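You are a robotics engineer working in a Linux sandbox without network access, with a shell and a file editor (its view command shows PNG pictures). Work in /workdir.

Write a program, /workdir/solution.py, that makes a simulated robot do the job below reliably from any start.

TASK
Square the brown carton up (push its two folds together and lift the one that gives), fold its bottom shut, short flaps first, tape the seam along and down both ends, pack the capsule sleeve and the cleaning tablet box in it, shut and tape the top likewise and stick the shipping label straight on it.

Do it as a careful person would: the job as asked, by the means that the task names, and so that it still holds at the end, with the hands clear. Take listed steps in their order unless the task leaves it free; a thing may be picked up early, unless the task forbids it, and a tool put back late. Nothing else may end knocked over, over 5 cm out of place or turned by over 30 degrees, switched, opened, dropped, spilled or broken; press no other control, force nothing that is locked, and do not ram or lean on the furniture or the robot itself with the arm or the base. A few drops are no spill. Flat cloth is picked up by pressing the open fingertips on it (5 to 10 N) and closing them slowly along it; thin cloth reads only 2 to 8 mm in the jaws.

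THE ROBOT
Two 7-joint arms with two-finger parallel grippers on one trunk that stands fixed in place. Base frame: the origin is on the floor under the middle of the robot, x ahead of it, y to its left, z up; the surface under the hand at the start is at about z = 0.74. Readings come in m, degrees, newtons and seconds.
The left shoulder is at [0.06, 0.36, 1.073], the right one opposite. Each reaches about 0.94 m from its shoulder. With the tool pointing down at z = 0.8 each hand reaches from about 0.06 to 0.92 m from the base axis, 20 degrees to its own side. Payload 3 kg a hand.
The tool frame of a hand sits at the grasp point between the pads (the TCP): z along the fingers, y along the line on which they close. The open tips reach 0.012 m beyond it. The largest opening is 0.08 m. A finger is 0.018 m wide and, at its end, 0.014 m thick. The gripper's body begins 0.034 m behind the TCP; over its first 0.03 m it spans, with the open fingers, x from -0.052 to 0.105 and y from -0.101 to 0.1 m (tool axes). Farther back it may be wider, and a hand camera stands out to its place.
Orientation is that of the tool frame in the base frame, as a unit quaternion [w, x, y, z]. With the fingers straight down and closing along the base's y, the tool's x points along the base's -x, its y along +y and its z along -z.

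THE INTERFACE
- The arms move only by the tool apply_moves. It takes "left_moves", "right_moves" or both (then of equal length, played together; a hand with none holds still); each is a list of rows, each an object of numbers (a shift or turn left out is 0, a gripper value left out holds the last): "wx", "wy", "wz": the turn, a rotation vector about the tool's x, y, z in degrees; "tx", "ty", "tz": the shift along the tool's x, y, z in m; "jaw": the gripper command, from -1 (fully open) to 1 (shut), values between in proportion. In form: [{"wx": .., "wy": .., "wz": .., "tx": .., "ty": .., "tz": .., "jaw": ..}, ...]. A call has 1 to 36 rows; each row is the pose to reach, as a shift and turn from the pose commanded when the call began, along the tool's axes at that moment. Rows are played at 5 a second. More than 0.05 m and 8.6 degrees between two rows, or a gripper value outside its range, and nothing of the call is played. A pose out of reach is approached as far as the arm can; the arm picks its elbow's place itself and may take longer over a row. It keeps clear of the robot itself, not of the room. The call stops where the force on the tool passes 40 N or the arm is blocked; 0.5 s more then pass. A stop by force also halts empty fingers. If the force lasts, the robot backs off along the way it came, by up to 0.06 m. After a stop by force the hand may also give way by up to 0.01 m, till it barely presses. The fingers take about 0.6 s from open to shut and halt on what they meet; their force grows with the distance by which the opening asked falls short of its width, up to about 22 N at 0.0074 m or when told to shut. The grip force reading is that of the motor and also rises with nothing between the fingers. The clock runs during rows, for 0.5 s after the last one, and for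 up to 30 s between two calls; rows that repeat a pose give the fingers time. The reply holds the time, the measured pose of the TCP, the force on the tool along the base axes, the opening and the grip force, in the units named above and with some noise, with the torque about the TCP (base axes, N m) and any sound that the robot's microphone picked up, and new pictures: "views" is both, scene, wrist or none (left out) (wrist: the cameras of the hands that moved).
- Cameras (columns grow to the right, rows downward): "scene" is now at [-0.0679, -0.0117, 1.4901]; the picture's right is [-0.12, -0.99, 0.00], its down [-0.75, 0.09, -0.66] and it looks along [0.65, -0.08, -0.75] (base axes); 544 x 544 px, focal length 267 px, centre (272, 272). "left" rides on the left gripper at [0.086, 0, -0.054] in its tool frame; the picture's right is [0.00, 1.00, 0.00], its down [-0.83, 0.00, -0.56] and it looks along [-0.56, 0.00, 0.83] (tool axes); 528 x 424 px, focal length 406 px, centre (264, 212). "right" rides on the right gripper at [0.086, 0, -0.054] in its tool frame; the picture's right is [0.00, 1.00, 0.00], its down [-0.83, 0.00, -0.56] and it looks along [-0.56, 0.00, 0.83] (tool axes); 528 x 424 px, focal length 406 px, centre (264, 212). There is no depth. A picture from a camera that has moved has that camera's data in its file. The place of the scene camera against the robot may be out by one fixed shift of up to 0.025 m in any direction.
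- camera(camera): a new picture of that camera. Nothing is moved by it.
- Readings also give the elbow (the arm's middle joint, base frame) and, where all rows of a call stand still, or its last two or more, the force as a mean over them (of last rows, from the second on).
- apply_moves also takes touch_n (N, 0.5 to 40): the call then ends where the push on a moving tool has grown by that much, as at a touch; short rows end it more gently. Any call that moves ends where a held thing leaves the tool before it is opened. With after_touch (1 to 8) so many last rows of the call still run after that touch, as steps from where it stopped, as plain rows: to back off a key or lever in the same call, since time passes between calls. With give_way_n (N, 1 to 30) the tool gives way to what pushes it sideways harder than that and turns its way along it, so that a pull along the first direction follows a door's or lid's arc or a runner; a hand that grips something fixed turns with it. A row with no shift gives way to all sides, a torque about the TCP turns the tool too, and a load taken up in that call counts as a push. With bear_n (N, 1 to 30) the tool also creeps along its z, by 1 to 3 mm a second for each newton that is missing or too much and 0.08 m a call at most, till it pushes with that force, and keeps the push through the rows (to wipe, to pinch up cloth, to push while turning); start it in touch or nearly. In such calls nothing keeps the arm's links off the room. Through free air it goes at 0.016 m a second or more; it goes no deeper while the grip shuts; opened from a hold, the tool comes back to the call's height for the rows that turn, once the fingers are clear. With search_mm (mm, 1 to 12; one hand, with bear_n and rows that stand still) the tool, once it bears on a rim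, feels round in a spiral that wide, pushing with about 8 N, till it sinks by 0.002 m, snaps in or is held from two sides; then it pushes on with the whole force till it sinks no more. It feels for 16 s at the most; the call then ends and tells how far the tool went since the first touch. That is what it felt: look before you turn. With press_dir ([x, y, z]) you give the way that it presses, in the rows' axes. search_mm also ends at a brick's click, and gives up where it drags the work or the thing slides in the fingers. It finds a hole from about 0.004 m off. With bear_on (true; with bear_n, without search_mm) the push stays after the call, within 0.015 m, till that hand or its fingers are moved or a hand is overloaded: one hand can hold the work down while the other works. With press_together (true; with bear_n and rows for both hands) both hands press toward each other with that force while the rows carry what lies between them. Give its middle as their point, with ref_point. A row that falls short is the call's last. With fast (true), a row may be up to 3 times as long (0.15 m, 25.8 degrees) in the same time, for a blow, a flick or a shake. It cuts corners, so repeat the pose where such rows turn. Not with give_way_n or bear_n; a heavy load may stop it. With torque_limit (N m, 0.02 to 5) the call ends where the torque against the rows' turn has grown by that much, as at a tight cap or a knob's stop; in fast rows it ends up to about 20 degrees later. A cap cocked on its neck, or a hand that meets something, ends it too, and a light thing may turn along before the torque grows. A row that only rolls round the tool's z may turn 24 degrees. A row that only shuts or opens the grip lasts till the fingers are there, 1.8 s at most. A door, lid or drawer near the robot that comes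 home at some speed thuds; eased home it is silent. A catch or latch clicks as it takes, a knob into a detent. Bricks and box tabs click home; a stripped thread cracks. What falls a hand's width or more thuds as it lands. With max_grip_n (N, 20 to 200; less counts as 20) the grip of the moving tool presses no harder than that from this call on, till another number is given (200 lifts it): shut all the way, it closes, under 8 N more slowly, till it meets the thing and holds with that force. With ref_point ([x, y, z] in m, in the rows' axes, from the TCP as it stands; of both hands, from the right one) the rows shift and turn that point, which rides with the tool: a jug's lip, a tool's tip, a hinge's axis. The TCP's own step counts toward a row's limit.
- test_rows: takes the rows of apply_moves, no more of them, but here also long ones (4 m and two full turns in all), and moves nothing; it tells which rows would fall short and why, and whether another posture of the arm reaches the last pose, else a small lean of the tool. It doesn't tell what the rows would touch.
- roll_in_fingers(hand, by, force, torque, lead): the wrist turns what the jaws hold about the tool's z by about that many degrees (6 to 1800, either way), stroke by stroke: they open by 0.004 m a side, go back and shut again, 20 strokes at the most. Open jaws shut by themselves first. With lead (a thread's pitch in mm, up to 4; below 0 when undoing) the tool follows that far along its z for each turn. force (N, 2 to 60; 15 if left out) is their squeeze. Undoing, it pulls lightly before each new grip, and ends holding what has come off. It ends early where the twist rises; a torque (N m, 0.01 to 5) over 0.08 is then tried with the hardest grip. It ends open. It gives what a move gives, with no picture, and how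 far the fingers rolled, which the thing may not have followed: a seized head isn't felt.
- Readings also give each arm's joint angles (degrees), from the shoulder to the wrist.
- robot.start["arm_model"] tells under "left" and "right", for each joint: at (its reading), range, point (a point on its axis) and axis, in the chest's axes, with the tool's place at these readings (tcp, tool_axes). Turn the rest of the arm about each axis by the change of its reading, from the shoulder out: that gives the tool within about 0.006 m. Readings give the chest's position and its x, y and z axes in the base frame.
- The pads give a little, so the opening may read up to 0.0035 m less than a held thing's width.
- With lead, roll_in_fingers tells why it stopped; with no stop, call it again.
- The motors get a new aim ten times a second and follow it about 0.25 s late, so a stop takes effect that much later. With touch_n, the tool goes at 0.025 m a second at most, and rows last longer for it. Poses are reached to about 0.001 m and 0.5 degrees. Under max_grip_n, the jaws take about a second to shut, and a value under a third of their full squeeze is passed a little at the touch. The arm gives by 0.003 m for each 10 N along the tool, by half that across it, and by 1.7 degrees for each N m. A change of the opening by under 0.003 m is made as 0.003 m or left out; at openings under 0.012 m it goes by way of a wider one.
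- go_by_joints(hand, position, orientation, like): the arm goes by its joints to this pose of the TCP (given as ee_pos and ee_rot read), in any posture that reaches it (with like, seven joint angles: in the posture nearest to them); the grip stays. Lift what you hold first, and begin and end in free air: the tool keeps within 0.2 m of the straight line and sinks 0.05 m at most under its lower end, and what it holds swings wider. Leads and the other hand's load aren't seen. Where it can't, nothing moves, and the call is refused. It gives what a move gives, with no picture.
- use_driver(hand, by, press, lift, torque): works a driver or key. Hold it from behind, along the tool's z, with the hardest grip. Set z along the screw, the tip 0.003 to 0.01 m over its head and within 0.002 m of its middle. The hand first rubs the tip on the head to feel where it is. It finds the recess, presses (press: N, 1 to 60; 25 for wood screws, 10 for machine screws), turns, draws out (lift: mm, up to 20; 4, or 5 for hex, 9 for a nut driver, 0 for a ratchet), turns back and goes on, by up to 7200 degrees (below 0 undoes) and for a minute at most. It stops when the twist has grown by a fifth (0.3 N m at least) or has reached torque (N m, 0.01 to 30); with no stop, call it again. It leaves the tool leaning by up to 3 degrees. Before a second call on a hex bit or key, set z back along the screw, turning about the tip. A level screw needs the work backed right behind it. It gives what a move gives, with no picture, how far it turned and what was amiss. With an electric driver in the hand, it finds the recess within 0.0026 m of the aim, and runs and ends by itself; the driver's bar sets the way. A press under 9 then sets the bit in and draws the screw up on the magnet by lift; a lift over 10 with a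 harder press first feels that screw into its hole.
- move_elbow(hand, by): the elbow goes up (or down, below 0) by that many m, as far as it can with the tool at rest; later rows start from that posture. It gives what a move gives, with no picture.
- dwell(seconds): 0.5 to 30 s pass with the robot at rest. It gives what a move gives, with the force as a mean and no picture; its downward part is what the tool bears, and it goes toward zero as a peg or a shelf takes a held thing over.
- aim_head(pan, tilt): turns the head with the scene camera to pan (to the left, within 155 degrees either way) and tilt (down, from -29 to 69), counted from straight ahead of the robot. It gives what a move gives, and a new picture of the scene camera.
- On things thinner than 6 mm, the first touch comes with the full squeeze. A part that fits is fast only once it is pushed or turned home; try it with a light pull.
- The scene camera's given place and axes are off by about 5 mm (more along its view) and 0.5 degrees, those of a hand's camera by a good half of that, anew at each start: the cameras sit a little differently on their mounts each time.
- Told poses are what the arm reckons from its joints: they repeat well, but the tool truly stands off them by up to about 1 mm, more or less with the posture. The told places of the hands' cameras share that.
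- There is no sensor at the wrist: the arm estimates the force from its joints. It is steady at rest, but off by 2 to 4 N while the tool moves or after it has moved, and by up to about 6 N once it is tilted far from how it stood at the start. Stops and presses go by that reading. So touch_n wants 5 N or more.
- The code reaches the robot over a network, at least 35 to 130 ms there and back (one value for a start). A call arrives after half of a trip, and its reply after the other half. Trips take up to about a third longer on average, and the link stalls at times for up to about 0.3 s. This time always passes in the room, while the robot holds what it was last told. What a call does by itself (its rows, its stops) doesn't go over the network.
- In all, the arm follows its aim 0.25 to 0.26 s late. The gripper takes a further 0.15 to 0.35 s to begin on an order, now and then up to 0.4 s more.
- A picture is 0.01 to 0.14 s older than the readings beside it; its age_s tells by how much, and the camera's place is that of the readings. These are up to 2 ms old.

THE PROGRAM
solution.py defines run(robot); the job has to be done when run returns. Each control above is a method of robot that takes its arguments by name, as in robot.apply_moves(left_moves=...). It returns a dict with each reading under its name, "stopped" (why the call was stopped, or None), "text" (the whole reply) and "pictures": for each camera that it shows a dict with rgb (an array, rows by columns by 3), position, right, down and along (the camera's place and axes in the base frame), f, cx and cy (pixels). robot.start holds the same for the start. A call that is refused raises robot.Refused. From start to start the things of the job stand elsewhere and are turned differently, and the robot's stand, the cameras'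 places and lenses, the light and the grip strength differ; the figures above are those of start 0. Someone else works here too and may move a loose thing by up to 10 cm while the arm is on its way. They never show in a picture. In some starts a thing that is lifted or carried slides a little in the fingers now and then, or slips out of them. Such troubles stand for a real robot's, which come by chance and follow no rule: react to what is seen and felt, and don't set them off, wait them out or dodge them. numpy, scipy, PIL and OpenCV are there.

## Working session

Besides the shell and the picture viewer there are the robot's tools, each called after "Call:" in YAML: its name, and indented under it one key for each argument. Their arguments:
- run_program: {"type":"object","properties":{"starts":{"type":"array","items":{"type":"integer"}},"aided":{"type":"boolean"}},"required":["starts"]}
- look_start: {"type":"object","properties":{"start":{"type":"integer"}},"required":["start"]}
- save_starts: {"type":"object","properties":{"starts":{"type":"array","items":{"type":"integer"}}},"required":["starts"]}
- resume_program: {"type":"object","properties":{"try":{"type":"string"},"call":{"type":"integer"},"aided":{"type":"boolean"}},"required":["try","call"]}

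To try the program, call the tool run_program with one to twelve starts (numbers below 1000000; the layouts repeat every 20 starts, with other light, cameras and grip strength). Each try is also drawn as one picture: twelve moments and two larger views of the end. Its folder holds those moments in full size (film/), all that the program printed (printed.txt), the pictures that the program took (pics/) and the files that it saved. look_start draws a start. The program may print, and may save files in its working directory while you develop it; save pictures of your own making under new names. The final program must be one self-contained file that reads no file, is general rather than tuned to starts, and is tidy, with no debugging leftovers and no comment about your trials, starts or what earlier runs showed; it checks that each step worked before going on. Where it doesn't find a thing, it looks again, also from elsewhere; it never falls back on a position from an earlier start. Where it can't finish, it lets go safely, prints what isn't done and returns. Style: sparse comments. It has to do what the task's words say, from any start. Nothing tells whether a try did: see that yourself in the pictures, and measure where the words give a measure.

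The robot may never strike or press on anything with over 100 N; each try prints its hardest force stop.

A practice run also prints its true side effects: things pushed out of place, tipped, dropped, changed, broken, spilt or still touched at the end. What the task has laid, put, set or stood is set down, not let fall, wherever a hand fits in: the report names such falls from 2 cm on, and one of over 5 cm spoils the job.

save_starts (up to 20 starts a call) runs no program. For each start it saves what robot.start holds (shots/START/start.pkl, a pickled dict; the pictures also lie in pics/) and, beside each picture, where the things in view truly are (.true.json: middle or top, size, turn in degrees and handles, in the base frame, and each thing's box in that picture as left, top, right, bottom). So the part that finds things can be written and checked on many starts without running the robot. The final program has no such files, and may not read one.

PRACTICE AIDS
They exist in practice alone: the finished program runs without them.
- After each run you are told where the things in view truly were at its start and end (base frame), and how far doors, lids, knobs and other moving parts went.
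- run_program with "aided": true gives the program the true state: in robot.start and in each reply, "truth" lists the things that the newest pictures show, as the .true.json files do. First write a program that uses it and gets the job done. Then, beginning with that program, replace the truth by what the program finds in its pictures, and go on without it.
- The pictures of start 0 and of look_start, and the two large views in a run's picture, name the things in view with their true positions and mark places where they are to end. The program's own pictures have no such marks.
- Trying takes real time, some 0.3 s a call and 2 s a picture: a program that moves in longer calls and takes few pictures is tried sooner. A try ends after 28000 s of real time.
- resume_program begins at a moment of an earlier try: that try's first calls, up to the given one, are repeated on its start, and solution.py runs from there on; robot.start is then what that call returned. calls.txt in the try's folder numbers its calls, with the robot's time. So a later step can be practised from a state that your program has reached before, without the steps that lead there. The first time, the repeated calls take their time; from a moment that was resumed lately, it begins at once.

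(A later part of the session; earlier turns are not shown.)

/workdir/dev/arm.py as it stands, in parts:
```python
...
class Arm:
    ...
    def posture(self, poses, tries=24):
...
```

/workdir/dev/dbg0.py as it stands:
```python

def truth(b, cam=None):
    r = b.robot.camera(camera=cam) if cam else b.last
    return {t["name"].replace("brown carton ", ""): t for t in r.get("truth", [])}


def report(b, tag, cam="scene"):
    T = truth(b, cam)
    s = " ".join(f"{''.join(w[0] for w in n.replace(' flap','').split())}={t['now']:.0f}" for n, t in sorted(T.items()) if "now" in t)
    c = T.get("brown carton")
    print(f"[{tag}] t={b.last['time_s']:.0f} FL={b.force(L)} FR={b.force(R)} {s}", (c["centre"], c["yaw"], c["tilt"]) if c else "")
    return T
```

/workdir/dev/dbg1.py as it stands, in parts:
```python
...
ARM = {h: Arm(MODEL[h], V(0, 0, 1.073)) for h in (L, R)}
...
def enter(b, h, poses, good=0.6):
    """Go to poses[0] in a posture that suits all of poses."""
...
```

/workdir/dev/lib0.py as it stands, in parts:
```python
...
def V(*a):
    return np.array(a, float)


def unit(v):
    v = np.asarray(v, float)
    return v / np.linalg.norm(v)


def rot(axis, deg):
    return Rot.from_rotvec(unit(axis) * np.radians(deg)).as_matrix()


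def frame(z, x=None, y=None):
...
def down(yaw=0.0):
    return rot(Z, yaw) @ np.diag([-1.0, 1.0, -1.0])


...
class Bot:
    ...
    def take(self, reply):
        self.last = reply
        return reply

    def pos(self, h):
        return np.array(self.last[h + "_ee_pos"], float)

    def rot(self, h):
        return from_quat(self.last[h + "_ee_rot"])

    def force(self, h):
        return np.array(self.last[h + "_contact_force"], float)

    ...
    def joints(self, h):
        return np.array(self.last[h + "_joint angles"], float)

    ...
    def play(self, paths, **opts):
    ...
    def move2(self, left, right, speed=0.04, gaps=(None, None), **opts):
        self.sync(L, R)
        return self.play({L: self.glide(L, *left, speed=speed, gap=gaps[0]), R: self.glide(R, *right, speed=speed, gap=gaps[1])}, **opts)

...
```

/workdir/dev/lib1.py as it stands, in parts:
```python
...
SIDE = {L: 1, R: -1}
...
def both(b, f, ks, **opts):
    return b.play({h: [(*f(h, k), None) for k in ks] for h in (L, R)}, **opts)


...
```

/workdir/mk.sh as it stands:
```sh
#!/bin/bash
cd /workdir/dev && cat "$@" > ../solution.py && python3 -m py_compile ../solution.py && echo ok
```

View /workdir/pics/map.png

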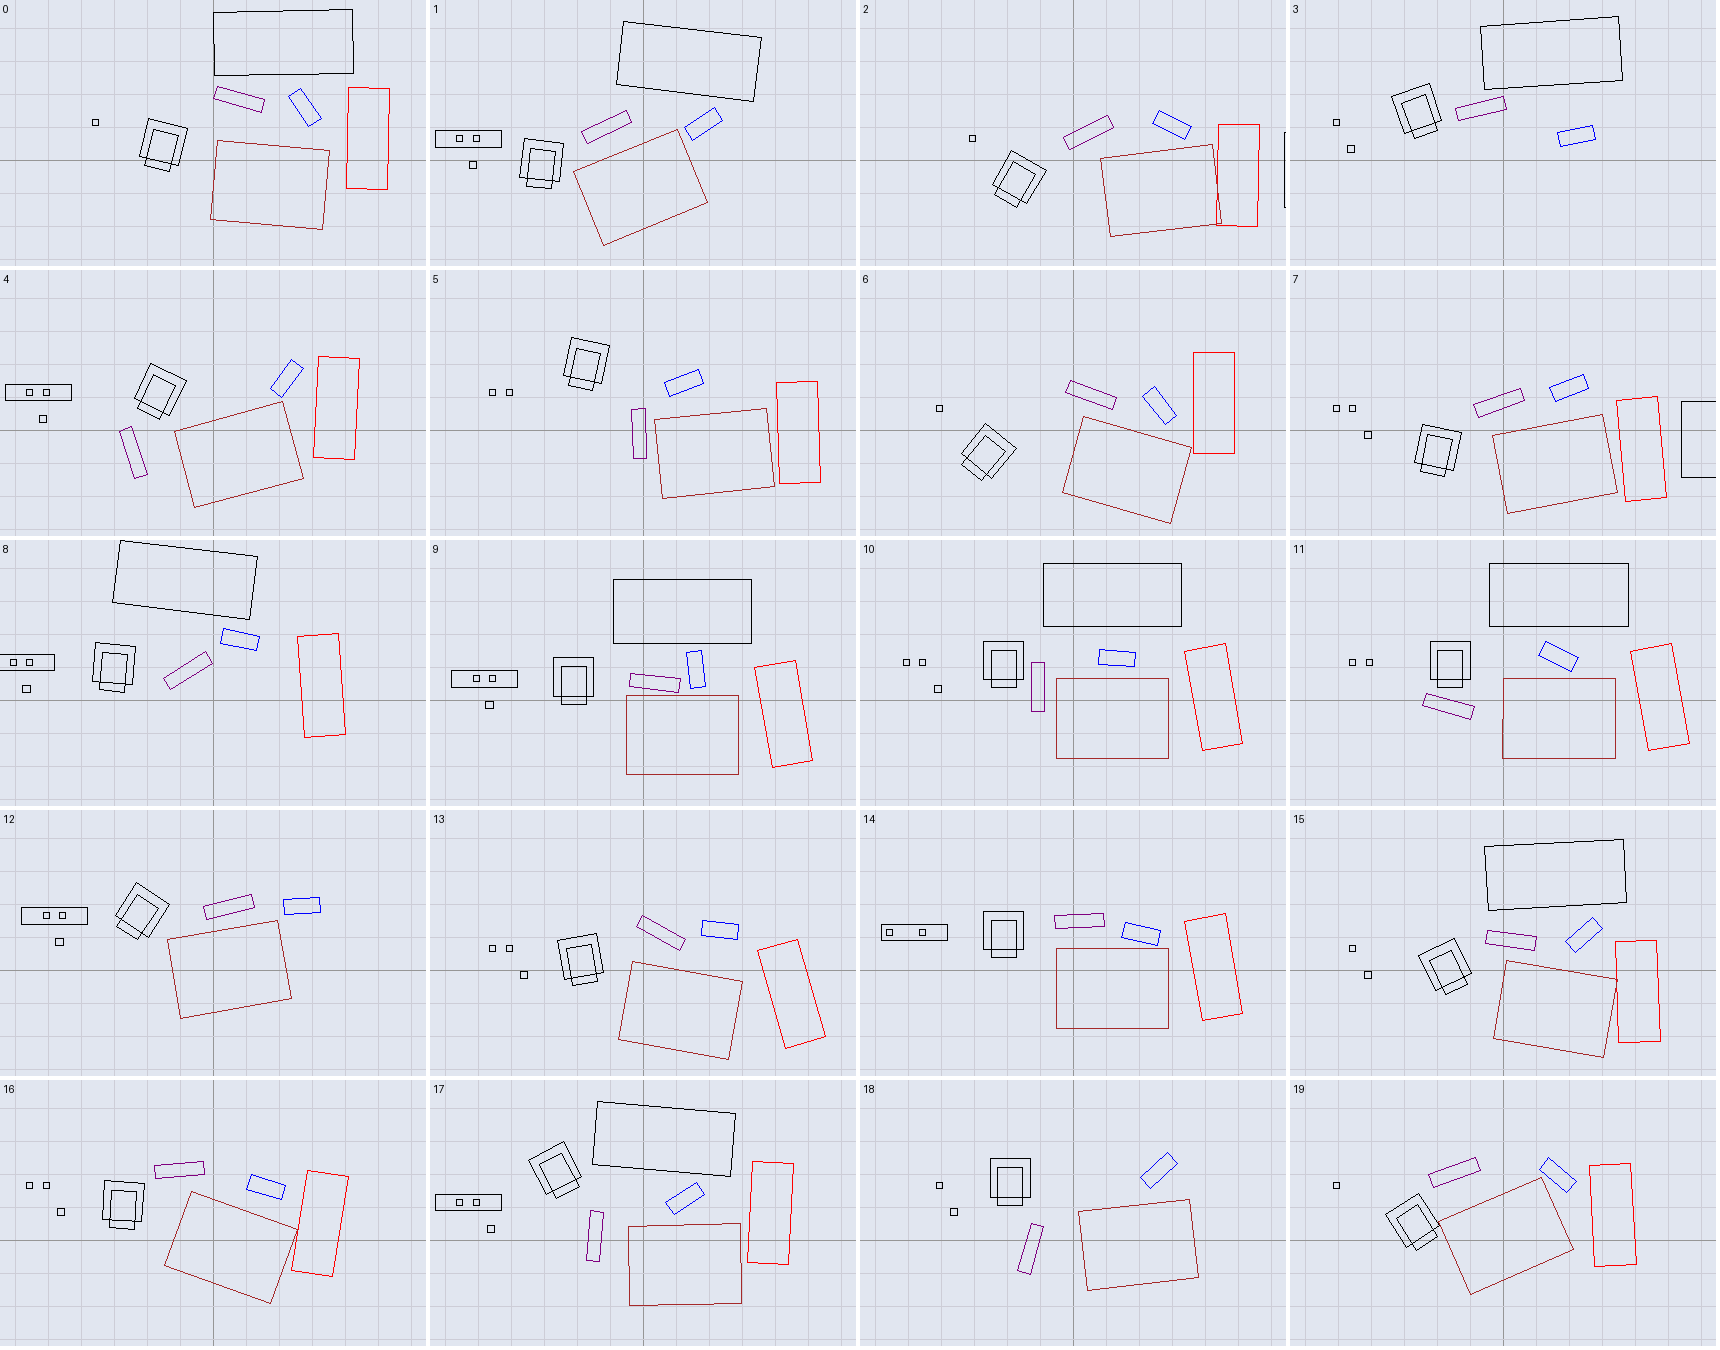

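```bash
cd /workdir/dev; cat >> dbg1.py <<'EOF'


def carton_truth(b, T=None):
    """centre, H axis (to the top), pitch"""
    T = T or truth(b)
    for side in ("left", "right", "back", "front"):
        if f"{side} top flap" in T and f"{side} bottom flap" in T:
            a, c = np.array(T[f"{side} top flap"]["pivot"]), np.array(T[f"{side} bottom flap"]["pivot"])
            ax = unit(a - c)
            return side, ((a + c) / 2).round(3), ax.round(2), round(float(np.degrees(np.arctan2(-ax[2], ax[0]))))
    return None
EOF
cat > e1.py <<'EOF'

def run(robot):
    b = Bot(robot)
    b.move2([(b.pos(L) + V(0, 0.04, 0.1), None)], [(b.pos(R) + V(0, -0.04, 0.13), None)])
    c0 = V(0.447 - 0.033, -0.1005, 0.8135 + 0.02)
    def pose(h, half, d=V(0, 0, 0), rho=0):
        s = SIDE[h]
        r = rot(Y, rho) @ rot(X, s * 28) @ frame(-s * Y, x=Z) @ rot(X, s * 10)
        corners = [r @ V(x, y, 0.012) for x in (-0.009, 0.009) for y in (-0.014, 0.014)]
        return c0 + d + s * half * Y - max(corners, key=lambda c: -s * c[1]), r
    for h in (L, R):
        enter(b, h, [pose(h, 0.16, 0.2 * Z), pose(h, 0.115)])
    b.move2([pose(L, 0.125)], [pose(R, 0.125)], gaps=(0, 0))
    report(b, "")
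    print(b.joints(L), b.joints(R))
    both(b, lambda h, k: pose(h, k), [0.115, 0.11, 0.106, 0.104, 0.102, 0.102])
    for z in np.arange(0.015, 0.11, 0.015):
        both(b, lambda h, k: pose(h, 0.102, V(0, 0, z - k)), [0.01, 0.005, 0, 0])
        print(round(z, 3), carton_truth(b), b.force(L), b.force(R))
    for rho in (10, 20, 30):
        both(b, lambda h, k: pose(h, 0.102, V(0, 0, z), rho - k), [7, 3, 0, 0])
        print(rho, carton_truth(b), b.force(L), b.force(R))
    b.take(robot.dwell(seconds=5))
    report(b, "")
    print(rho, carton_truth(b), b.force(L), b.force(R))
EOF
../mk.sh lib0.py arm.py dbg0.py dbg1.py lib1.py e1.py
```

```text
ok
```

Call:
resume_program:
  try: "015_start14"
  call: 31
  aided: true

```text
start 14: the program ran to its end; ended at 134 s after 18 calls; force stops 0; side effects: order carton right is still touched; order carton left is still touched; picture: runs/024_start14/film.png
truly, at the start (base frame, m): capsule sleeve middle [0.65, -0.02, 0.76], turned -87.0 degrees; brown carton inside top [0.4, -0.05, 0.813], turned -90.0 degrees; cleaning tablet box middle [0.61, -0.207, 0.757], turned 77.0 degrees; shipping label middle [0.595, 0.21, 0.815], turned -90.0 degrees; long dark post middle [0.615, 0.405, 0.832], turned -90.0 degrees; label feeder middle [0.621, 0.21, 0.777], turned -90.0 degrees; long dark post middle [0.615, 0.455, 0.832], turned -90.0 degrees; short pale post middle [0.615, 0.505, 0.818], turned -90.0 degrees; brown carton back top flap middle [0.531, -0.19, 0.751], turned to 0.0 degrees (shut 90.0, open 0.0); post rack middle [0.615, 0.48, 0.758], turned -90.0 degrees; brown carton back wall middle [0.445, -0.19, 0.751], turned to 178.0 degrees (shut 90.0, open 0.0); short pale post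 middle [0.615, 0.555, 0.818], turned -90.0 degrees; red tape gun middle [0.509, -0.426, 0.769], turned 10.0 degrees; brown carton back bottom flap middle [0.359, -0.19, 0.751], turned to 0.0 degrees (shut 90.0, open 0.0); brown carton front top flap middle [0.531, -0.05, 0.742], turned to 0.0 degrees (shut 90.0, open 0.0); brown carton left top flap middle [0.527, -0.02, 0.748], turned to 0.0 degrees (shut 90.0, open 0.0)
truly, at the end (base frame, m): brown carton middle [0.389, -0.102, 0.843], turned -90.0 degrees; capsule sleeve middle [0.65, -0.02, 0.76], turned -87.0 degrees; brown carton inside top [0.393, -0.101, 0.928], turned -90.0 degrees; cleaning tablet box middle [0.61, -0.207, 0.757], turned 77.0 degrees; brown carton right wall middle [0.43, -0.203, 0.903], turned to 90.1 degrees (shut 90.0, open 0.0); brown carton left wall middle [0.429, 0.001, 0.902], turned to 90.1 degrees (shut 90.0, open 0.0); brown carton right bottom flap middle [0.362, -0.203, 0.949], turned to 0.0 degrees (shut 90.0, open 0.0); brown carton left bottom flap middle [0.361, 0.001, 0.949], turned to -0.0 degrees (shut 90.0, open 0.0); brown carton right top flap middle [0.498, -0.202, 0.856], turned to 0.0 degrees (shut 90.0, open 0.0); brown carton left top flap middle [0.497, 0.001, 0.855], turned to -0.0 degrees (shut 90.0, open 0.0); brown carton back wall middle [0.47, -0.1, 0.962], turned to 89.9 degrees (shut 90.0, open 0.0); brown carton back bottom flap middle [0.399, -0.1, 1.01], turned to 0.0 degrees (shut 90.0, open 0.0); brown carton front bottom flap middle [0.318, -0.102, 0.892], turned to 0.1 degrees (shut 90.0, open 0.0); brown carton back top flap middle [0.542, -0.1, 0.913], turned to 0.0 degrees (shut 90.0, open 0.0); brown carton front top flap middle [0.46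, -0.101, 0.794], turned to 0.0 degrees (shut 90.0, open 0.0); red tape gun middle [0.509, -0.426, 0.769], turned 10.0 degrees
truly, parts that move: brown carton back top flap turns from 90 (shut) to 0 (open) degrees: 0 at the start, 0 to 0 on the way, 0 at the end; brown carton back wall turns from 90 (shut) to 0 (open) degrees: 178 at the start, 88.4 to 178 on the way, 89.9 at the end; brown carton back bottom flap turns from 90 (shut) to 0 (open) degrees: 0 at the start, 0 to 0 on the way, 0 at the end; brown carton front top flap turns from 90 (shut) to 0 (open) degrees: 0 at the start, 0 to 0 on the way, 0 at the end; brown carton left top flap turns from 90 (shut) to 0 (open) degrees: 0 at the start, 0 to 0 on the way, -0 at the end; brown carton right wall turns from 90 (shut) to 0 (open) degrees: 91.6 at the start, 90.1 to 91.6 on the way, 90.1 at the end; brown carton right bottom flap turns from 90 (shut) to 0 (open) degrees: 0 at the start, 0 to 0 on the way, 0 at the end; brown carton right top flap turns from 90 (shut) to 0 (open) degrees: 0 at the start, 0 to 0 on the way, 0 at the end
enter left joints 0.76 > -18.32 [ 22. -18.   6. 155.  98.  46.  45.]
enter right rows 0.55
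[] t=112 FL=[-2.5  4.4  1.8] FR=[-0.2 -0.6  2.9] bb=0 bt=0 bw=88 fb=0 ft=0 lb=-0 lt=-0 lw=92 rb=0 rt=0 rw=92 ([0.447, -0.102, 0.742], -90.0, 0)
[ 22.3  18.3   7.5 145.3 122.7  50.8   8.5] [  7.5  14.  -10.8 153.9  92.4  64.1   8.6]
0.015 ('left', array([0.446, 0.001, 0.828]), array([1., 0., 0.]), 0) [-3.3  7.5 -1. ] [ 1.2 -3.9  1.5]
0.03 ('left', array([0.447, 0.001, 0.842]), array([ 1.  ,  0.  , -0.01]), 1) [-3.4  7.7 -3.3] [ 0.  -6.1  1.5]
0.045 ('left', array([0.446, 0.001, 0.857]), array([ 1.  ,  0.  , -0.01]), 1) [-1.6  9.2 -3.3] [-0.5 -5.6  1.7]
0.06 ('left', array([0.446, 0.001, 0.872]), array([ 1.  ,  0.  , -0.02]), 1) [-1.   7.7 -3.6] [ 0.4 -5.5  1.1]
0.075 ('left', array([0.446, 0.001, 0.887]), array([ 1.  ,  0.  , -0.02]), 1) [-0.2  6.7 -4.5] [-0.2 -5.1  1.5]
0.09 ('left', array([0.446, 0.001, 0.902]), array([ 1.  ,  0.  , -0.03]), 2) [-0.3  8.7 -3.1] [ 0.8 -3.9  1.2]
0.105 ('left', array([0.446, 0.001, 0.917]), array([ 1.  ,  0.  , -0.02]), 1) [ 0.2  8.6 -3.2] [ 1.2 -5.3  1.2]
10 ('left', array([0.441, 0.001, 0.911]), array([ 0.97,  0.  , -0.22]), 13) [-1.9  7.4 -0.6] [-0.1 -4.   2.1]
20 ('left', array([0.436, 0.001, 0.907]), array([ 0.92,  0.  , -0.4 ]), 23) [-1.8  5.3  0.3] [ 0.2 -5.   2.1]
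30 ('left', array([0.43 , 0.001, 0.902]), array([ 0.83,  0.  , -0.56]), 34) [-0.8  7.2  0.1] [ 0.7 -5.7  2. ]
[] t=134 FL=[-0.9  7.1  0.2] FR=[ 0.7 -5.7  2.1] bb=0 bt=0 bw=90 fb=0 ft=0 lb=-0 lt=-0 lw=90 rb=0 rt=0 rw=90 ([0.389, -0.102, 0.843], -90.0, 34)
30 ('left', array([0.43 , 0.001, 0.903]), array([ 0.82,  0.  , -0.57]), 35) [-0.9  7.1  0.2] [ 0.7 -5.7  2.1]
```

```bash
cd /workdir/dev; cat > off.py <<'EOF'
import numpy as np, time
for f in ('lib0.py','arm.py','dbg1.py','lib1.py'): exec(open('/workdir/dev/'+f).read())
def box(x,y,z): return [V(a,b,-c) for a in x for b in y for c in z]
HAND=np.array(box((-.022,.022),(-.103,.103),(.034,.11))+box((.08,.108),(-.013,.013),(.05,.082))+box((-.03,-.052),(-.016,.016),(.043,.08))+[V(.044*np.cos(a),.044*np.sin(a),-z) for a in np.arange(8)*np.pi/4 for z in (.11,.22)])
CORN=[V(x,y,0.012) for x in (-0.009,0.009) for y in (-0.014,0.014)]
def hp(h,c,rho,gam,up,skew):
    s=SIDE[h]
    r=rot(Y,rho)@rot(X,s*gam)@frame(-s*Y,x=Z*up)@rot(X,skew*s)
    return c+s*0.1035*Y-max((r@k for k in CORN),key=lambda k:-s*k[1]),r
EOF
cat > t1.py <<'EOF'
from off import *
for gam,up,skew in ((28,1,10),(28,1,-10),(40,-1,10),(40,-1,-10),(30,-1,10)):
  for rho0 in (-60,-45,-30):
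    out=[]
    for cx,cy in ((0.39,-0.15),(0.39,-0.02),(0.47,-0.15),(0.47,-0.02)):
        sc=[]
        for h in (L,R):
            poses=[hp(h,V(cx,cy,1.0),rho0,gam,up,skew),hp(h,V(cx,cy,0.92),rho0,gam,up,skew),hp(h,V(cx,cy,0.85),rho0,gam,up,skew)]+[hp(h,V(cx,cy,0.9),rho0+k,gam,up,skew) for k in range(0,91,15)]+[hp(h,V(cx,cy,0.85),rho0+90,gam,up,skew)]
            sc.append(ARM[h].posture(poses,16)[0])
        out.append('%.1f/%.1f'%tuple(sc))
    lows=[]
    for rho in (rho0,rho0+90):
        p,r=hp(L,V(0,0,0),rho,gam,up,skew); P=HAND@r.T+p
        low=P[P[:,2]<-0.03]
        lows.append('low %.3f y<%.3f wall %.3f'%(P[:,2].min(),low[:,1].max() if len(low) else 0,P[:,1].min()-0.1035))
    print(gam,up,skew,rho0,out,lows)
EOF
time python3 t1.py
```

```text
28 1 10 -60 ['0.1/0.0', '0.2/0.1', '0.5/0.5', '0.7/0.6'] ['low -0.090 y<0.210 wall 0.008', 'low -0.051 y<0.185 wall 0.008']
28 1 10 -45 ['0.2/0.1', '0.3/0.2', '0.6/0.6', '0.8/0.7'] ['low -0.077 y<0.210 wall 0.008', 'low -0.073 y<0.242 wall 0.008']
28 1 10 -30 ['0.4/0.1', '0.4/0.3', '0.8/0.7', '0.9/0.8'] ['low -0.059 y<0.210 wall 0.008', 'low -0.091 y<0.242 wall 0.008']
28 1 -10 -60 ['0.6/0.1', '0.4/0.2', '1.0/0.7', '0.8/0.7'] ['low -0.091 y<0.242 wall 0.008', 'low -0.059 y<0.210 wall 0.008']
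28 1 -10 -45 ['1.0/0.2', '0.4/0.3', '1.2/0.8', '0.9/0.8'] ['low -0.073 y<0.242 wall 0.008', 'low -0.077 y<0.210 wall 0.008']
28 1 -10 -30 ['1.0/0.4', '0.5/0.4', '1.0/0.9', '1.0/0.9'] ['low -0.051 y<0.185 wall 0.008', 'low -0.090 y<0.210 wall 0.008']
40 -1 10 -60 ['-9.6/-0.5', '-0.8/-0.9', '-0.8/0.0', '-0.9/-0.9'] ['low -0.084 y<0.231 wall 0.014', 'low -0.052 y<0.250 wall 0.014']
40 -1 10 -45 ['0.1/-5.6', '-3.4/-6.6', '0.6/0.2', '0.2/0.2'] ['low -0.063 y<0.229 wall 0.014', 'low -0.071 y<0.250 wall 0.014']
40 -1 10 -30 ['0.7/0.2', '0.4/0.3', '1.0/0.8', '0.9/0.8'] ['low -0.049 y<0.229 wall 0.014', 'low -0.085 y<0.226 wall 0.014']
40 -1 -10 -60 ['-9.0/-25.6', '-26.7/-15.8', '-9.0/-0.3', '-37.8/-30.6'] ['low -0.085 y<0.226 wall 0.014', 'low -0.049 y<0.229 wall 0.014']
40 -1 -10 -45 ['-9.0/-49.5', '-34.7/-32.6', '-9.0/-0.2', '-8.0/-1.8'] ['low -0.071 y<0.250 wall 0.014', 'low -0.063 y<0.229 wall 0.014']
40 -1 -10 -30 ['-0.0/0.0', '-3.9/-1.7', '0.4/0.2', '0.3/0.3'] ['low -0.052 y<0.250 wall 0.014', 'low -0.084 y<0.231 wall 0.014']
30 -1 10 -60 ['-5.8/-34.9', '-12.4/-32.1', '-36.8/0.2', '-0.1/-0.0'] ['low -0.090 y<0.246 wall 0.019', 'low -0.066 y<0.246 wall 0.019']
30 -1 10 -45 ['0.2/-0.1', '-0.1/-0.1', '0.5/0.4', '0.2/0.2'] ['low -0.072 y<0.246 wall 0.019', 'low -0.076 y<0.246 wall 0.019']
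30 -1 10 -30 ['1.0/0.3', '0.5/0.4', '1.0/0.8', '0.9/0.9'] ['low -0.067 y<0.246 wall 0.019', 'low -0.089 y<0.242 wall 0.019']
real	0m19.827s
user	0m19.718s
sys	0m0.108s
```

```bash
cd /workdir/dev; cat > lib1.py <<'EOF'

TABLE = 0.74
SIDE = {L: 1, R: -1}
TIP = [V(x, y, 0.012) for x in (-0.009, 0.009) for y in (-0.014, 0.014)]


def ramp(x, a, b):
    return float(np.clip((x - a) / (b - a), 0, 1))


def ease(k):
    return k * k * (3 - 2 * k)


def touch(at, r, toward, gap=0.0):
    """Pose whose leading fingertip corner, seen along `toward`, lies at `at`."""
    corners = [r @ (c + V(0, np.sign(c[1]) * gap / 2, 0)) for c in TIP]
    return at - max(corners, key=lambda c: c @ toward), r


def clamp_pose(h, at, turn, half):
    s = SIDE[h]
    r = turn @ rot(X, s * 28) @ frame(-s * Y, x=Z) @ rot(X, -10 * s)
    return touch(at + turn @ (s * half * Y), r, turn @ (-s * Y))


def both(b, f, ks, **opts):
    return b.play({h: [(*f(h, k), None) for k in ks] for h in (L, R)}, **opts)


def flip(b, c0, c1, off, rho0, rho1, yaw0=0, yaw1=0, squeeze=0.002):
    def pose(h, k, lift=0, half=0.1035 - squeeze, up=0):
        yaw = rot(Z, yaw0 + (yaw1 - yaw0) * k)
        c = c0 + (c1 - c0) * k
        c = c + Z * lift * (TABLE + 0.155 - c[2])
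        d = (rho1 - rho0) * k
        return clamp_pose(h, c + yaw @ rot(Y, d) @ off + up * Z, yaw @ rot(Y, rho0 + d), half)
    for h in (L, R):
        enter(b, h, [pose(h, 0, half=0.15, up=0.16), pose(h, 0, half=0.12), pose(h, 0, 1), pose(h, 0.5, 1), pose(h, 1, 1), pose(h, 1)])
    b.move2([pose(L, 0, half=0.122)], [pose(R, 0, half=0.122)], gaps=(0, 0))
    print("pre", b.force(L), b.force(R), b.joints(L), b.joints(R))
    both(b, lambda h, x: pose(h, 0, half=x), [0.116, 0.111, 0.107, 0.105, 0.1035, 0.1035 - squeeze, 0.1035 - squeeze])
    print("squeezed", b.force(L), b.force(R))
    both(b, lambda h, k: pose(h, 0, ease(k)), np.linspace(0, 1, 7)[1:])
    both(b, lambda h, k: pose(h, ease(k), 1), np.linspace(0, 1, 25)[1:])
    print("turned", b.force(L), b.force(R), b.joints(L), b.joints(R), carton_truth(b))
    both(b, lambda h, k: pose(h, 1, 1 - ease(k)), np.linspace(0, 1, 9)[1:])
    print("down", b.force(L), b.force(R), carton_truth(b))
    both(b, lambda h, x: pose(h, 1, half=x), [0.104, 0.107, 0.115, 0.125])
    both(b, lambda h, u: pose(h, 1, half=0.125 + u / 3, up=u), [0.03, 0.06, 0.09, 0.12])
    report(b, "flipped")
    print(carton_truth(b))
EOF
cat > e1.py <<'EOF'

def run(robot):
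    b = Bot(robot)
    b.move2([(b.pos(L) + V(0, 0.04, 0.1), None)], [(b.pos(R) + V(0, -0.04, 0.13), None)])
    report(b, "")
    flip(b, V(0.447, -0.1005, 0.8135), V(0.46, -0.08, 0.74 + 0.122), V(-0.015, 0, 0.02), -30, 60)
    for n, t in sorted(truth(b).items()):
        if "flap" in n or "wall" in n or "carton" in n:
            print(n, t.get("pivot", t.get("centre")), t.get("now"))
EOF
../mk.sh lib0.py arm.py dbg0.py dbg1.py lib1.py e1.py
```

```text
ok
```

Call:
resume_program:
  try: "015_start14"
  call: 31
  aided: true

```text
start 14: the program ran to its end; ended at 127 s after 12 calls; force stops 0; side effects: none; picture: runs/025_start14/film.png
truly, at the start (base frame, m): capsule sleeve middle [0.65, -0.02, 0.76], turned -87.0 degrees; brown carton inside top [0.4, -0.05, 0.813], turned -90.0 degrees; cleaning tablet box middle [0.61, -0.207, 0.757], turned 77.0 degrees; shipping label middle [0.595, 0.21, 0.815], turned -90.0 degrees; long dark post middle [0.615, 0.405, 0.832], turned -90.0 degrees; label feeder middle [0.621, 0.21, 0.777], turned -90.0 degrees; long dark post middle [0.615, 0.455, 0.832], turned -90.0 degrees; short pale post middle [0.615, 0.505, 0.818], turned -90.0 degrees; brown carton back top flap middle [0.531, -0.19, 0.751], turned to 0.0 degrees (shut 90.0, open 0.0); post rack middle [0.615, 0.48, 0.758], turned -90.0 degrees; brown carton back wall middle [0.445, -0.19, 0.751], turned to 178.0 degrees (shut 90.0, open 0.0); short pale post middle [0.615, 0.555, 0.818], turned -90.0 degrees; red tape gun middle [0.509, -0.426, 0.769], turned 10.0 degrees; brown carton back bottom flap middle [0.359, -0.19, 0.751], turned to 0.0 degrees (shut 90.0, open 0.0); brown carton front top flap middle [0.531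, -0.05, 0.742], turned to 0.0 degrees (shut 90.0, open 0.0); brown carton left top flap middle [0.527, -0.02, 0.748], turned to 0.0 degrees (shut 90.0, open 0.0)
truly, at the end (base frame, m): brown carton middle [0.387, -0.081, 0.861], turned -90.0 degrees; capsule sleeve middle [0.65, -0.02, 0.76], turned -87.0 degrees; brown carton inside top [0.459, -0.08, 0.906], turned -90.0 degrees; shipping label middle [0.595, 0.21, 0.815], turned -90.0 degrees; brown carton right bottom flap middle [0.46, -0.182, 0.944], turned to 0.0 degrees (shut 90.0, open 0.0); brown carton left bottom flap middle [0.458, 0.022, 0.944], turned to -0.0 degrees (shut 90.0, open 0.0); brown carton right wall middle [0.46, -0.182, 0.861], turned to 90.1 degrees (shut 90.0, open 0.0); brown carton left wall middle [0.458, 0.022, 0.861], turned to 90.1 degrees (shut 90.0, open 0.0); brown carton back bottom flap middle [0.531, -0.079, 0.948], turned to 0.0 degrees (shut 90.0, open 0.0); brown carton front bottom flap middle [0.387, -0.081, 0.948], turned to 0.1 degrees (shut 90.0, open 0.0); brown carton back wall middle [0.531, -0.079, 0.861], turned to 89.9 degrees (shut 90.0, open 0.0); brown carton left top flap middle [0.458, 0.022, 0.779], turned to -0.0 degrees (shut 90.0, open 0.0); brown carton right top flap middle [0.46, -0.182, 0.779], turned to 0.0 degrees (shut 90.0, open 0.0); red tape gun middle [0.509, -0.426, 0.769], turned 10.0 degrees; label feeder middle [0.621, 0.21, 0.777], turned -90.0 degrees; brown carton back top flap middle [0.531, -0.079, 0.775], turned to -0.1 degrees (shut 90.0, open 0.0)
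truly, parts that move: brown carton back top flap turns from 90 (shut) to 0 (open) degrees: 0 at the start, -0.1 to 0 on the way, -0.1 at the end; brown carton back wall turns from 90 (shut) to 0 (open) degrees: 178 at the start, 88.4 to 178 on the way, 89.9 at the end; brown carton back bottom flap turns from 90 (shut) to 0 (open) degrees: 0 at the start, 0 to 0 on the way, 0 at the end; brown carton front top flap turns from 90 (shut) to 0 (open) degrees: 0 at the start, 0 to 0.5 on the way, 0.5 at the end; brown carton left top flap turns from 90 (shut) to 0 (open) degrees: 0 at the start, 0 to 0 on the way, -0 at the end; brown carton right wall turns from 90 (shut) to 0 (open) degrees: 91.6 at the start, 90.1 to 91.6 on the way, 90.1 at the end; brown carton right bottom flap turns from 90 (shut) to 0 (open) degrees: 0 at the start, 0 to 0 on the way, 0 at the end; brown carton right top flap turns from 90 (shut) to 0 (open) degrees: 0 at the start, 0 to 0 on the way, 0 at the end
[] t=101 FL=[-2.3  3.  -3.1] FR=[-0.8 -0.5  0.4] bb=0 bt=0 bw=88 lb=-0 lt=-0 lw=92 rb=0 rt=0 rw=92 ([0.447, -0.102, 0.742], -90.0, 0)
enter left joints 0.85 > -0.12 [ 24. -10.   3. 153.  97.  48.  15.]
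enter right rows 0.64
pre [-2.5  4.3  1.6] [ 0.  -0.7  2.8] [ 24.   19.4   5.7 143.7 114.8  50.6 -12.2] [ 11.5  15.2 -13.8 152.1  86.9  64.3 -14.3]
squeezed [-3.   8.9  1.6] [-1.1 -6.   1. ]
turned [-1.3  6.5 -0.1] [ 0.8 -5.4  1.6] [ 14.2  29.9   0.6 120.4  74.9  92.9  92.3] [  9.5  29.1 -14.  122.4  62.1 105.8  85.8] ('left', array([0.46 , 0.022, 0.894]), array([ 0.01,  0.  , -1.  ]), 89)
down [0.3 9.5 2.6] [ 1.2 -4.7  2.8] ('left', array([0.459, 0.022, 0.861]), array([ 0.,  0., -1.]), 90)
[flipped] t=126 FL=[-1.9  2.   0.6] FR=[ 0.2 -1.9  1.9] bb=0 bw=90 fb=0 lb=-0 lt=-0 lw=90 rb=0 rt=0 rw=90 ([0.387, -0.081, 0.861], -90.0, 90)
('left', array([0.458, 0.022, 0.861]), array([ 0.,  0., -1.]), 90)
back bottom flap [0.531, -0.079, 0.912] 0.0
back wall [0.53, -0.179, 0.861] 89.9
brown carton [0.387, -0.081, 0.861] None
front bottom flap [0.387, -0.081, 0.912] 0.1
left bottom flap [0.458, 0.022, 0.908] -0.0
left top flap [0.458, 0.022, 0.815] -0.0
left wall [0.528, 0.021, 0.861] 90.1
right bottom flap [0.46, -0.182, 0.908] 0.0
right top flap [0.46, -0.182, 0.815] 0.0
right wall [0.39, -0.181, 0.861] 90.1
```

```bash
cd /workdir/dev
tail -2 ../runs/025_start14/calls.txt; cat > e1.py <<'EOF'

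def run(robot):
    b = Bot(robot)
    c = V(0.459, -0.08, 0.861)
    def short(h, a, d=0.04, off=0):
        s = SIDE[h]
        along, normal = rot(X, s * a) @ Z, rot(X, s * a) @ (s * Y)
        return touch(c + V(0, s * 0.102, 0.0465) + d * along + (0.00175 + off) * normal, rot(X, -s * 45) @ down(0), -normal)
    for h in (L, R):
        p, r = short(h, 0, off=0.03)
        enter(b, h, [(p + 0.06 * Z, r), (p, r), short(h, 90), short(h, 120)])
    b.move2([short(L, 0, off=0.015)], [short(R, 0, off=0.015)], gaps=(0, 0))
    report(b, "pre")
    def st(tag):
        T = truth(b)
        print(tag, b.force(L), b.force(R), [(T.get(n + " bottom flap") or {}).get("now") for n in ("left", "right", "front", "back")], (T.get("back wall") or {}).get("now"), carton_truth(b))
    both(b, lambda h, o: short(h, 0, off=o), [0.01, 0.005, 0.002, 0])
    at = 0
    for a, hold in ((30, 0), (90, 0), (90, 20), (110, 0), (125, 0), (135, 0), (135, 20)):
        both(b, short, np.arange(at, a + 1, 5))
        if hold:
            b.take(robot.dwell(seconds=hold))
        st(f"{a} {hold}")
        at = max(0, a - 70)
        both(b, short, np.arange(a, at - 1, -5))
        st("   back")
    report(b, "end")
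EOF
../mk.sh lib0.py arm.py dbg0.py dbg1.py lib1.py e1.py
```

```text
42 126.4 s apply_moves
43 126.5 s camera
ok
```

Call:
resume_program:
  try: "025_start14"
  call: 43
  aided: true

```text
start 14: the program ran to its end; ended at 230 s after 22 calls; force stops 0; side effects: none; picture: runs/026_start14/film.png
truly, at the start (base frame, m): capsule sleeve middle [0.65, -0.02, 0.76], turned -87.0 degrees; brown carton inside top [0.4, -0.05, 0.813], turned -90.0 degrees; cleaning tablet box middle [0.61, -0.207, 0.757], turned 77.0 degrees; shipping label middle [0.595, 0.21, 0.815], turned -90.0 degrees; long dark post middle [0.615, 0.405, 0.832], turned -90.0 degrees; label feeder middle [0.621, 0.21, 0.777], turned -90.0 degrees; long dark post middle [0.615, 0.455, 0.832], turned -90.0 degrees; short pale post middle [0.615, 0.505, 0.818], turned -90.0 degrees; brown carton back top flap middle [0.531, -0.19, 0.751], turned to 0.0 degrees (shut 90.0, open 0.0); post rack middle [0.615, 0.48, 0.758], turned -90.0 degrees; brown carton back wall middle [0.445, -0.19, 0.751], turned to 178.0 degrees (shut 90.0, open 0.0); short pale post middle [0.615, 0.555, 0.818], turned -90.0 degrees; red tape gun middle [0.509, -0.426, 0.769], turned 10.0 degrees; brown carton back bottom flap middle [0.359, -0.19, 0.751], turned to 0.0 degrees (shut 90.0, open 0.0); brown carton front top flap middle [0.531, -0.05, 0.742], turned to 0.0 degrees (shut 90.0, open 0.0); brown carton left top flap middle [0.527, -0.02, 0.748], turned to 0.0 degrees (shut 90.0, open 0.0)
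truly, at the end (base frame, m): brown carton middle [0.386, -0.08, 0.861], turned -89.0 degrees; capsule sleeve middle [0.65, -0.02, 0.76], turned -87.0 degrees; brown carton inside top [0.457, -0.079, 0.906], turned -89.0 degrees; cleaning tablet box middle [0.61, -0.207, 0.757], turned 77.0 degrees; shipping label middle [0.595, 0.21, 0.815], turned -90.0 degrees; brown carton left bottom flap middle [0.455, -0.013, 0.92], turned to 71.2 degrees (shut 90.0, open 0.0); brown carton right bottom flap middle [0.46, -0.148, 0.914], turned to 80.8 degrees (shut 90.0, open 0.0); brown carton left wall middle [0.456, 0.021, 0.861], turned to 88.0 degrees (shut 90.0, open 0.0); brown carton front bottom flap middle [0.386, -0.08, 0.948], turned to 0.1 degrees (shut 90.0, open 0.0); brown carton right wall middle [0.46, -0.183, 0.861], turned to 88.0 degrees (shut 90.0, open 0.0); brown carton back bottom flap middle [0.529, -0.082, 0.948], turned to 0.0 degrees (shut 90.0, open 0.0); brown carton back wall middle [0.529, -0.082, 0.861], turned to 92.0 degrees (shut 90.0, open 0.0); brown carton left top flap middle [0.456, 0.021, 0.779], turned to 0.0 degrees (shut 90.0, open 0.0); brown carton front top flap middle [0.386, -0.08, 0.775], turned to 1.0 degrees (shut 90.0, open 0.0); brown carton back top flap middle [0.529, -0.082, 0.775], turned to 0.8 degrees (shut 90.0, open 0.0); label feeder middle [0.621, 0.21, 0.777], turned -90.0 degrees
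truly, parts that move: brown carton back top flap turns from 90 (shut) to 0 (open) degrees: 0 at the start, -0.1 to 1.1 on the way, 0.8 at the end; brown carton back wall turns from 90 (shut) to 0 (open) degrees: 178 at the start, 88.4 to 178 on the way, 92 at the end; brown carton back bottom flap turns from 90 (shut) to 0 (open) degrees: 0 at the start, 0 to 0 on the way, 0 at the end; brown carton front top flap turns from 90 (shut) to 0 (open) degrees: 0 at the start, 0 to 1.4 on the way, 1 at the end; brown carton left top flap turns from 90 (shut) to 0 (open) degrees: 0 at the start, 0 to 0 on the way, 0 at the end; brown carton right wall turns from 90 (shut) to 0 (open) degrees: 91.6 at the start, 88 to 91.6 on the way, 88 at the end; brown carton right bottom flap turns from 90 (shut) to 0 (open) degrees: 0 at the start, 0 to 133.9 on the way, 80.8 at the end; brown carton right top flap turns from 90 (shut) to 0 (open) degrees: 0 at the start, 0 to 0 on the way, -0 at the end
enter left joints 1.11 > 0.84 [ 27. -10.   1. 146.  68.  42. -25.]
enter right rows 0.85
[pre] t=136 FL=[-2.5  4.1  0.7] FR=[ 0.1 -0.6  2.3] bb=0 bt=-0 bw=90 fb=0 ft=0 lb=-0 lt=-0 lw=90 rb=0 rt=0 rw=90 ([0.387, -0.081, 0.861], -90.0, 90)
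30 0 [-3.6 11.   3.6] [ 0.6 -5.   6.3] [25.4, 26.4, 0.1, 0.0] 90.3 ('left', array([0.46 , 0.022, 0.861]), array([ 0.,  0., -1.]), 90)
   back [-1.7  3.1 -0.1] [-0.3 -1.   2.7] [9.2, 10.0, 0.1, 0.0] 90.6 ('left', array([0.459, 0.021, 0.861]), array([ 0.,  0., -1.]), 90)
90 0 [-1.4  8.   4.6] [ 0.1 -6.9  5.4] [88.7, 89.3, 0.1, 0.0] 90.7 ('left', array([0.458, 0.022, 0.861]), array([ 0.,  0., -1.]), 90)
   back [-2.5  3.5 -2.3] [-0.1 -1.6  2.1] [44.5, 44.8, 0.1, 0.0] 91.1 ('left', array([0.457, 0.021, 0.861]), array([ 0.,  0., -1.]), 90)
90 20 [-1.8  4.   4.4] [-0.4 -5.3  5.1] [88.9, 89.3, 0.1, 0.0] 91.2 ('left', array([0.457, 0.021, 0.861]), array([ 0.,  0., -1.]), 90)
   back [-2.3  1.7 -1.6] [ 0.5 -1.   2.3] [52.3, 52.4, 0.1, 0.0] 91.2 ('left', array([0.457, 0.021, 0.861]), array([ 0.,  0., -1.]), 90)
110 0 [0.7 4.5 5.3] [-1.2 -2.7  5.8] [109.1, 108.4, 0.1, 0.0] 91.4 ('left', array([0.456, 0.021, 0.861]), array([ 0.,  0., -1.]), 90)
   back [-2.   1.4 -0.4] [ 1.7 -1.4  1.7] [57.9, 57.7, 0.1, 0.0] 91.3 ('left', array([0.456, 0.021, 0.861]), array([ 0.,  0., -1.]), 90)
125 0 [-0.9 -1.2 12.1] [ 0.5  3.6 16.8] [117.9, 117.7, 0.1, 0.0] 91.5 ('left', array([0.456, 0.022, 0.861]), array([ 0.,  0., -1.]), 90)
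   back [-3.3  3.8 -1.1] [ 0.2 -2.7  2.1] [64.1, 63.9, 0.1, 0.0] 91.6 ('left', array([0.456, 0.021, 0.861]), array([ 0.,  0., -1.]), 90)
135 0 [ -0.4 -11.8  25.8] [ 0.2 12.9 28.3] [118.6, 129.3, 0.1, 0.0] 91.7 ('left', array([0.456, 0.021, 0.861]), array([ 0.,  0., -1.]), 90)
   back [-2.3  1.3  0. ] [ 0.3 -2.3  2.7] [67.9, 70.1, 0.1, 0.0] 91.7 ('left', array([0.456, 0.021, 0.861]), array([ 0.,  0., -1.]), 90)
135 20 [  1.4 -13.1  23.2] [-1.3 14.6 27. ] [118.8, 133.9, 0.1, 0.0] 91.9 ('left', array([0.456, 0.021, 0.861]), array([ 0.,  0., -1.]), 90)
   back [-2.1  2.2 -2.3] [-0.2 -1.6  1.9] [71.2, 80.8, 0.1, 0.0] 92.0 ('left', array([0.456, 0.021, 0.861]), array([ 0.,  0., -1.]), 90)
[end] t=230 FL=[-2.1  2.2 -2.3] FR=[-0.2 -1.6  1.9] bb=0 bt=1 bw=92 fb=0 ft=1 lb=71 lt=0 lw=88 rb=81 rt=-0 rw=88 ([0.386, -0.08, 0.861], -89.0, 90)
```

```bash
cd /workdir/dev
cat > e1.py <<'EOF'

def run(robot):
    b = Bot(robot)
    c = V(0.459, -0.08, 0.861)
    def short(h, a, d=0.04, off=0):
        s = SIDE[h]
        along, normal = rot(X, s * a) @ Z, rot(X, s * a) @ (s * Y)
        return touch(c + V(0, s * 0.102, 0.0465) + d * along + (0.00175 + off) * normal, rot(X, -s * 45) @ down(0), -normal)
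    def long(h, a, d=0.045, off=0):
        s = SIDE[h]
        along, normal = rot(Y, s * a) @ Z, rot(Y, s * a) @ (-s * X)
        r = rot(Y, -30) @ down(0) if h == L else rot(Y, 45) @ down(-90)
        return touch(c + V(-s * 0.072, 0, 0.051) + d * along + (0.00175 + off) * normal, r, -normal)
    for h in (L, R):
        p, r = short(h, 0, off=0.03)
        enter(b, h, [(p + 0.06 * Z, r), (p, r), short(h, 90), short(h, 120)])
    b.move2([short(L, 0, off=0.015)], [short(R, 0, off=0.015)], gaps=(0, 0))
    report(b, "pre")
    def st(tag):
        T = truth(b)
        print(tag, b.force(L), b.force(R), [(T.get(n + " bottom flap") or {}).get("now") for n in ("left", "right", "front", "back")], (T.get("back wall") or {}).get("now"), carton_truth(b)[1])
    both(b, lambda h, o: short(h, 0, off=o), [0.01, 0.005, 0.002, 0])
    both(b, short, np.arange(0, 117, 4))
    st("116")
    for k in range(3):
        b.take(robot.dwell(seconds=30))
        st("hold")
    both(b, short, np.arange(116, 45, -4))
    st("back")
    b.move2([(b.pos(L) + V(0, 0.08, 0.1), None)], [(b.pos(R) + V(0, -0.08, 0.1), None)])
    for h in (L, R):
        p, r = long(h, 0, off=0.03)
        enter(b, h, [(p + 0.08 * Z, r), (p, r), long(h, 90)])
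    b.move2([long(L, 0, off=0.015)], [long(R, 0, off=0.015)])
    report(b, "pre")
    both(b, lambda h, o: long(h, 0, off=o), [0.01, 0.005, 0.002, 0])
    for a in range(0, 90, 10):
        rep = both(b, long, [a + 3, a + 7, a + 10])
        st(a + 10)
        if rep["stopped"]:
            return
    report(b, "end")
EOF
../mk.sh lib0.py arm.py dbg0.py dbg1.py lib1.py e1.py
```

```text
ok
```

Call:
resume_program:
  try: "025_start14"
  call: 43
  aided: true

```text
start 14: the program crashed; ended at 246 s after 13 calls; force stops 0; side effects: none; picture: runs/027_start14/film.png
truly, at the start (base frame, m): capsule sleeve middle [0.65, -0.02, 0.76], turned -87.0 degrees; brown carton inside top [0.4, -0.05, 0.813], turned -90.0 degrees; cleaning tablet box middle [0.61, -0.207, 0.757], turned 77.0 degrees; shipping label middle [0.595, 0.21, 0.815], turned -90.0 degrees; long dark post middle [0.615, 0.405, 0.832], turned -90.0 degrees; label feeder middle [0.621, 0.21, 0.777], turned -90.0 degrees; long dark post middle [0.615, 0.455, 0.832], turned -90.0 degrees; short pale post middle [0.615, 0.505, 0.818], turned -90.0 degrees; brown carton back top flap middle [0.531, -0.19, 0.751], turned to 0.0 degrees (shut 90.0, open 0.0); post rack middle [0.615, 0.48, 0.758], turned -90.0 degrees; brown carton back wall middle [0.445, -0.19, 0.751], turned to 178.0 degrees (shut 90.0, open 0.0); short pale post middle [0.615, 0.555, 0.818], turned -90.0 degrees; red tape gun middle [0.509, -0.426, 0.769], turned 10.0 degrees; brown carton back bottom flap middle [0.359, -0.19, 0.751], turned to 0.0 degrees (shut 90.0, open 0.0); brown carton front top flap middle [0.531, -0.05, 0.742], turned to 0.0 degrees (shut 90.0, open 0.0); brown carton left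 top flap middle [0.527, -0.02, 0.748], turned to 0.0 degrees (shut 90.0, open 0.0)
truly, at the end (base frame, m): brown carton middle [0.387, -0.08, 0.861], turned -89.0 degrees; brown carton inside top [0.459, -0.079, 0.906], turned -89.0 degrees; cleaning tablet box middle [0.61, -0.207, 0.757], turned 77.0 degrees; shipping label middle [0.595, 0.21, 0.815], turned -90.0 degrees; brown carton front bottom flap middle [0.387, -0.08, 0.948], turned to 0.1 degrees (shut 90.0, open 0.0); brown carton right bottom flap middle [0.46, -0.149, 0.921], turned to 68.4 degrees (shut 90.0, open 0.0); brown carton left bottom flap middle [0.457, -0.011, 0.922], turned to 68.0 degrees (shut 90.0, open 0.0); brown carton right wall middle [0.46, -0.182, 0.861], turned to 88.9 degrees (shut 90.0, open 0.0); brown carton back bottom flap middle [0.531, -0.08, 0.948], turned to 0.0 degrees (shut 90.0, open 0.0); brown carton left wall middle [0.458, 0.022, 0.861], turned to 88.9 degrees (shut 90.0, open 0.0); brown carton back wall middle [0.531, -0.08, 0.861], turned to 91.1 degrees (shut 90.0, open 0.0); brown carton right top flap middle [0.46, -0.182, 0.779], turned to 0.0 degrees (shut 90.0, open 0.0); brown carton left top flap middle [0.458, 0.022, 0.779], turned to -0.0 degrees (shut 90.0, open 0.0); brown carton back top flap middle [0.53, -0.08, 0.775], turned to 0.2 degrees (shut 90.0, open 0.0); red tape gun middle [0.509, -0.426, 0.769], turned 10.0 degrees; leaflet middle [0.819, -0.12, 0.873], turned -90.0 degrees
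truly, parts that move: brown carton back top flap turns from 90 (shut) to 0 (open) degrees: 0 at the start, 0 to 0.2 on the way, 0.2 at the end; brown carton back wall turns from 90 (shut) to 0 (open) degrees: 178 at the start, 89.9 to 178 on the way, 91.1 at the end; brown carton back bottom flap turns from 90 (shut) to 0 (open) degrees: 0 at the start, 0 to 0 on the way, 0 at the end; brown carton front top flap turns from 90 (shut) to 0 (open) degrees: 0 at the start, 0 to 0.9 on the way, 0.9 at the end; brown carton left top flap turns from 90 (shut) to 0 (open) degrees: 0 at the start, 0 to 0 on the way, -0 at the end; brown carton right bottom flap turns from 90 (shut) to 0 (open) degrees: 0 at the start, 0 to 114.4 on the way, 68.4 at the end; brown carton left bottom flap turns from 90 (shut) to 0 (open) degrees: -0 at the start, -0 to 113.6 on the way, 68 at the end; brown carton right wall turns from 90 (shut) to 0 (open) degrees: 90.1 at the start, 88.9 to 90.1 on the way, 88.9 at the end
enter left joints 1.11 > 0.84 [ 27. -10.   1. 146.  68.  42. -25.]
enter right rows 0.85
[pre] t=136 FL=[-2.1  4.   0.6] FR=[-0.2 -0.8  2.1] bb=0 bw=90 fb=0 ft=0 lb=-0 lt=-0 lw=90 rb=0 rt=0 rw=90 ([0.387, -0.081, 0.861], -90.0, 90)
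116 [-0.5  3.6  5.5] [-1.3 -3.8  6.5] [113.2, 114.0, 0.1, 0.0] 91.1 [0.458 0.022 0.861]
hold [-1.1  3.3  4.7] [-0.5 -3.1  5.7] [113.6, 114.3, 0.1, 0.0] 91.1 [0.458 0.022 0.861]
hold [-0.9  3.   4.5] [-0.4 -2.8  5.3] [113.6, 114.3, 0.1, 0.0] 91.1 [0.458 0.022 0.861]
hold [-0.9  2.8  4.4] [-0.6 -2.6  5.2] [113.6, 114.4, 0.1, 0.0] 91.1 [0.458 0.022 0.861]
back [-1.1  3.6 -2.5] [ 1.3 -2.3  0.7] [68.0, 68.4, 0.1, 0.0] 91.1 [0.458 0.022 0.861]
enter left joints 1.14 > 0.87 [-18. -46.  78. 139.  30.  40.  40.]
enter right joints 0.61 > 0.16 [ 54.  53. -58.  64.  46. 128.  95.]
Traceback (most recent call last):
  File "solution.py", line 354, in run
    enter(b, h, [(p + 0.08 * Z, r), (p, r), long(h, 90)])
    ~~~~~^^^^^^^^^^^^^^^^^^^^^^^^^^^^^^^^^^^^^^^^^^^^^^^^
  File "solution.py", line 258, in enter
    by_joints(b, h, *poses[0], like)
    ~~~~~~~~~^^^^^^^^^^^^^^^^^^^^^^^
  File "solution.py", line 160, in by_joints
    b.take(b.robot.go_by_joints(hand=h, position=[float(v) for v in p], orientation=to_quat(r), like=[float(v) for v in like]))
           ~~~~~~~~~~~~~~~~~~~~^^^^^^^^^^^^^^^^^^^^^^^^^^^^^^^^^^^^^^^^^^^^^^^^^^^^^^^^^^^^^^^^^^^^^^^^^^^^^^^^^^^^^^^^^^^^^^^
Refused: it found no way there; nothing moved
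```

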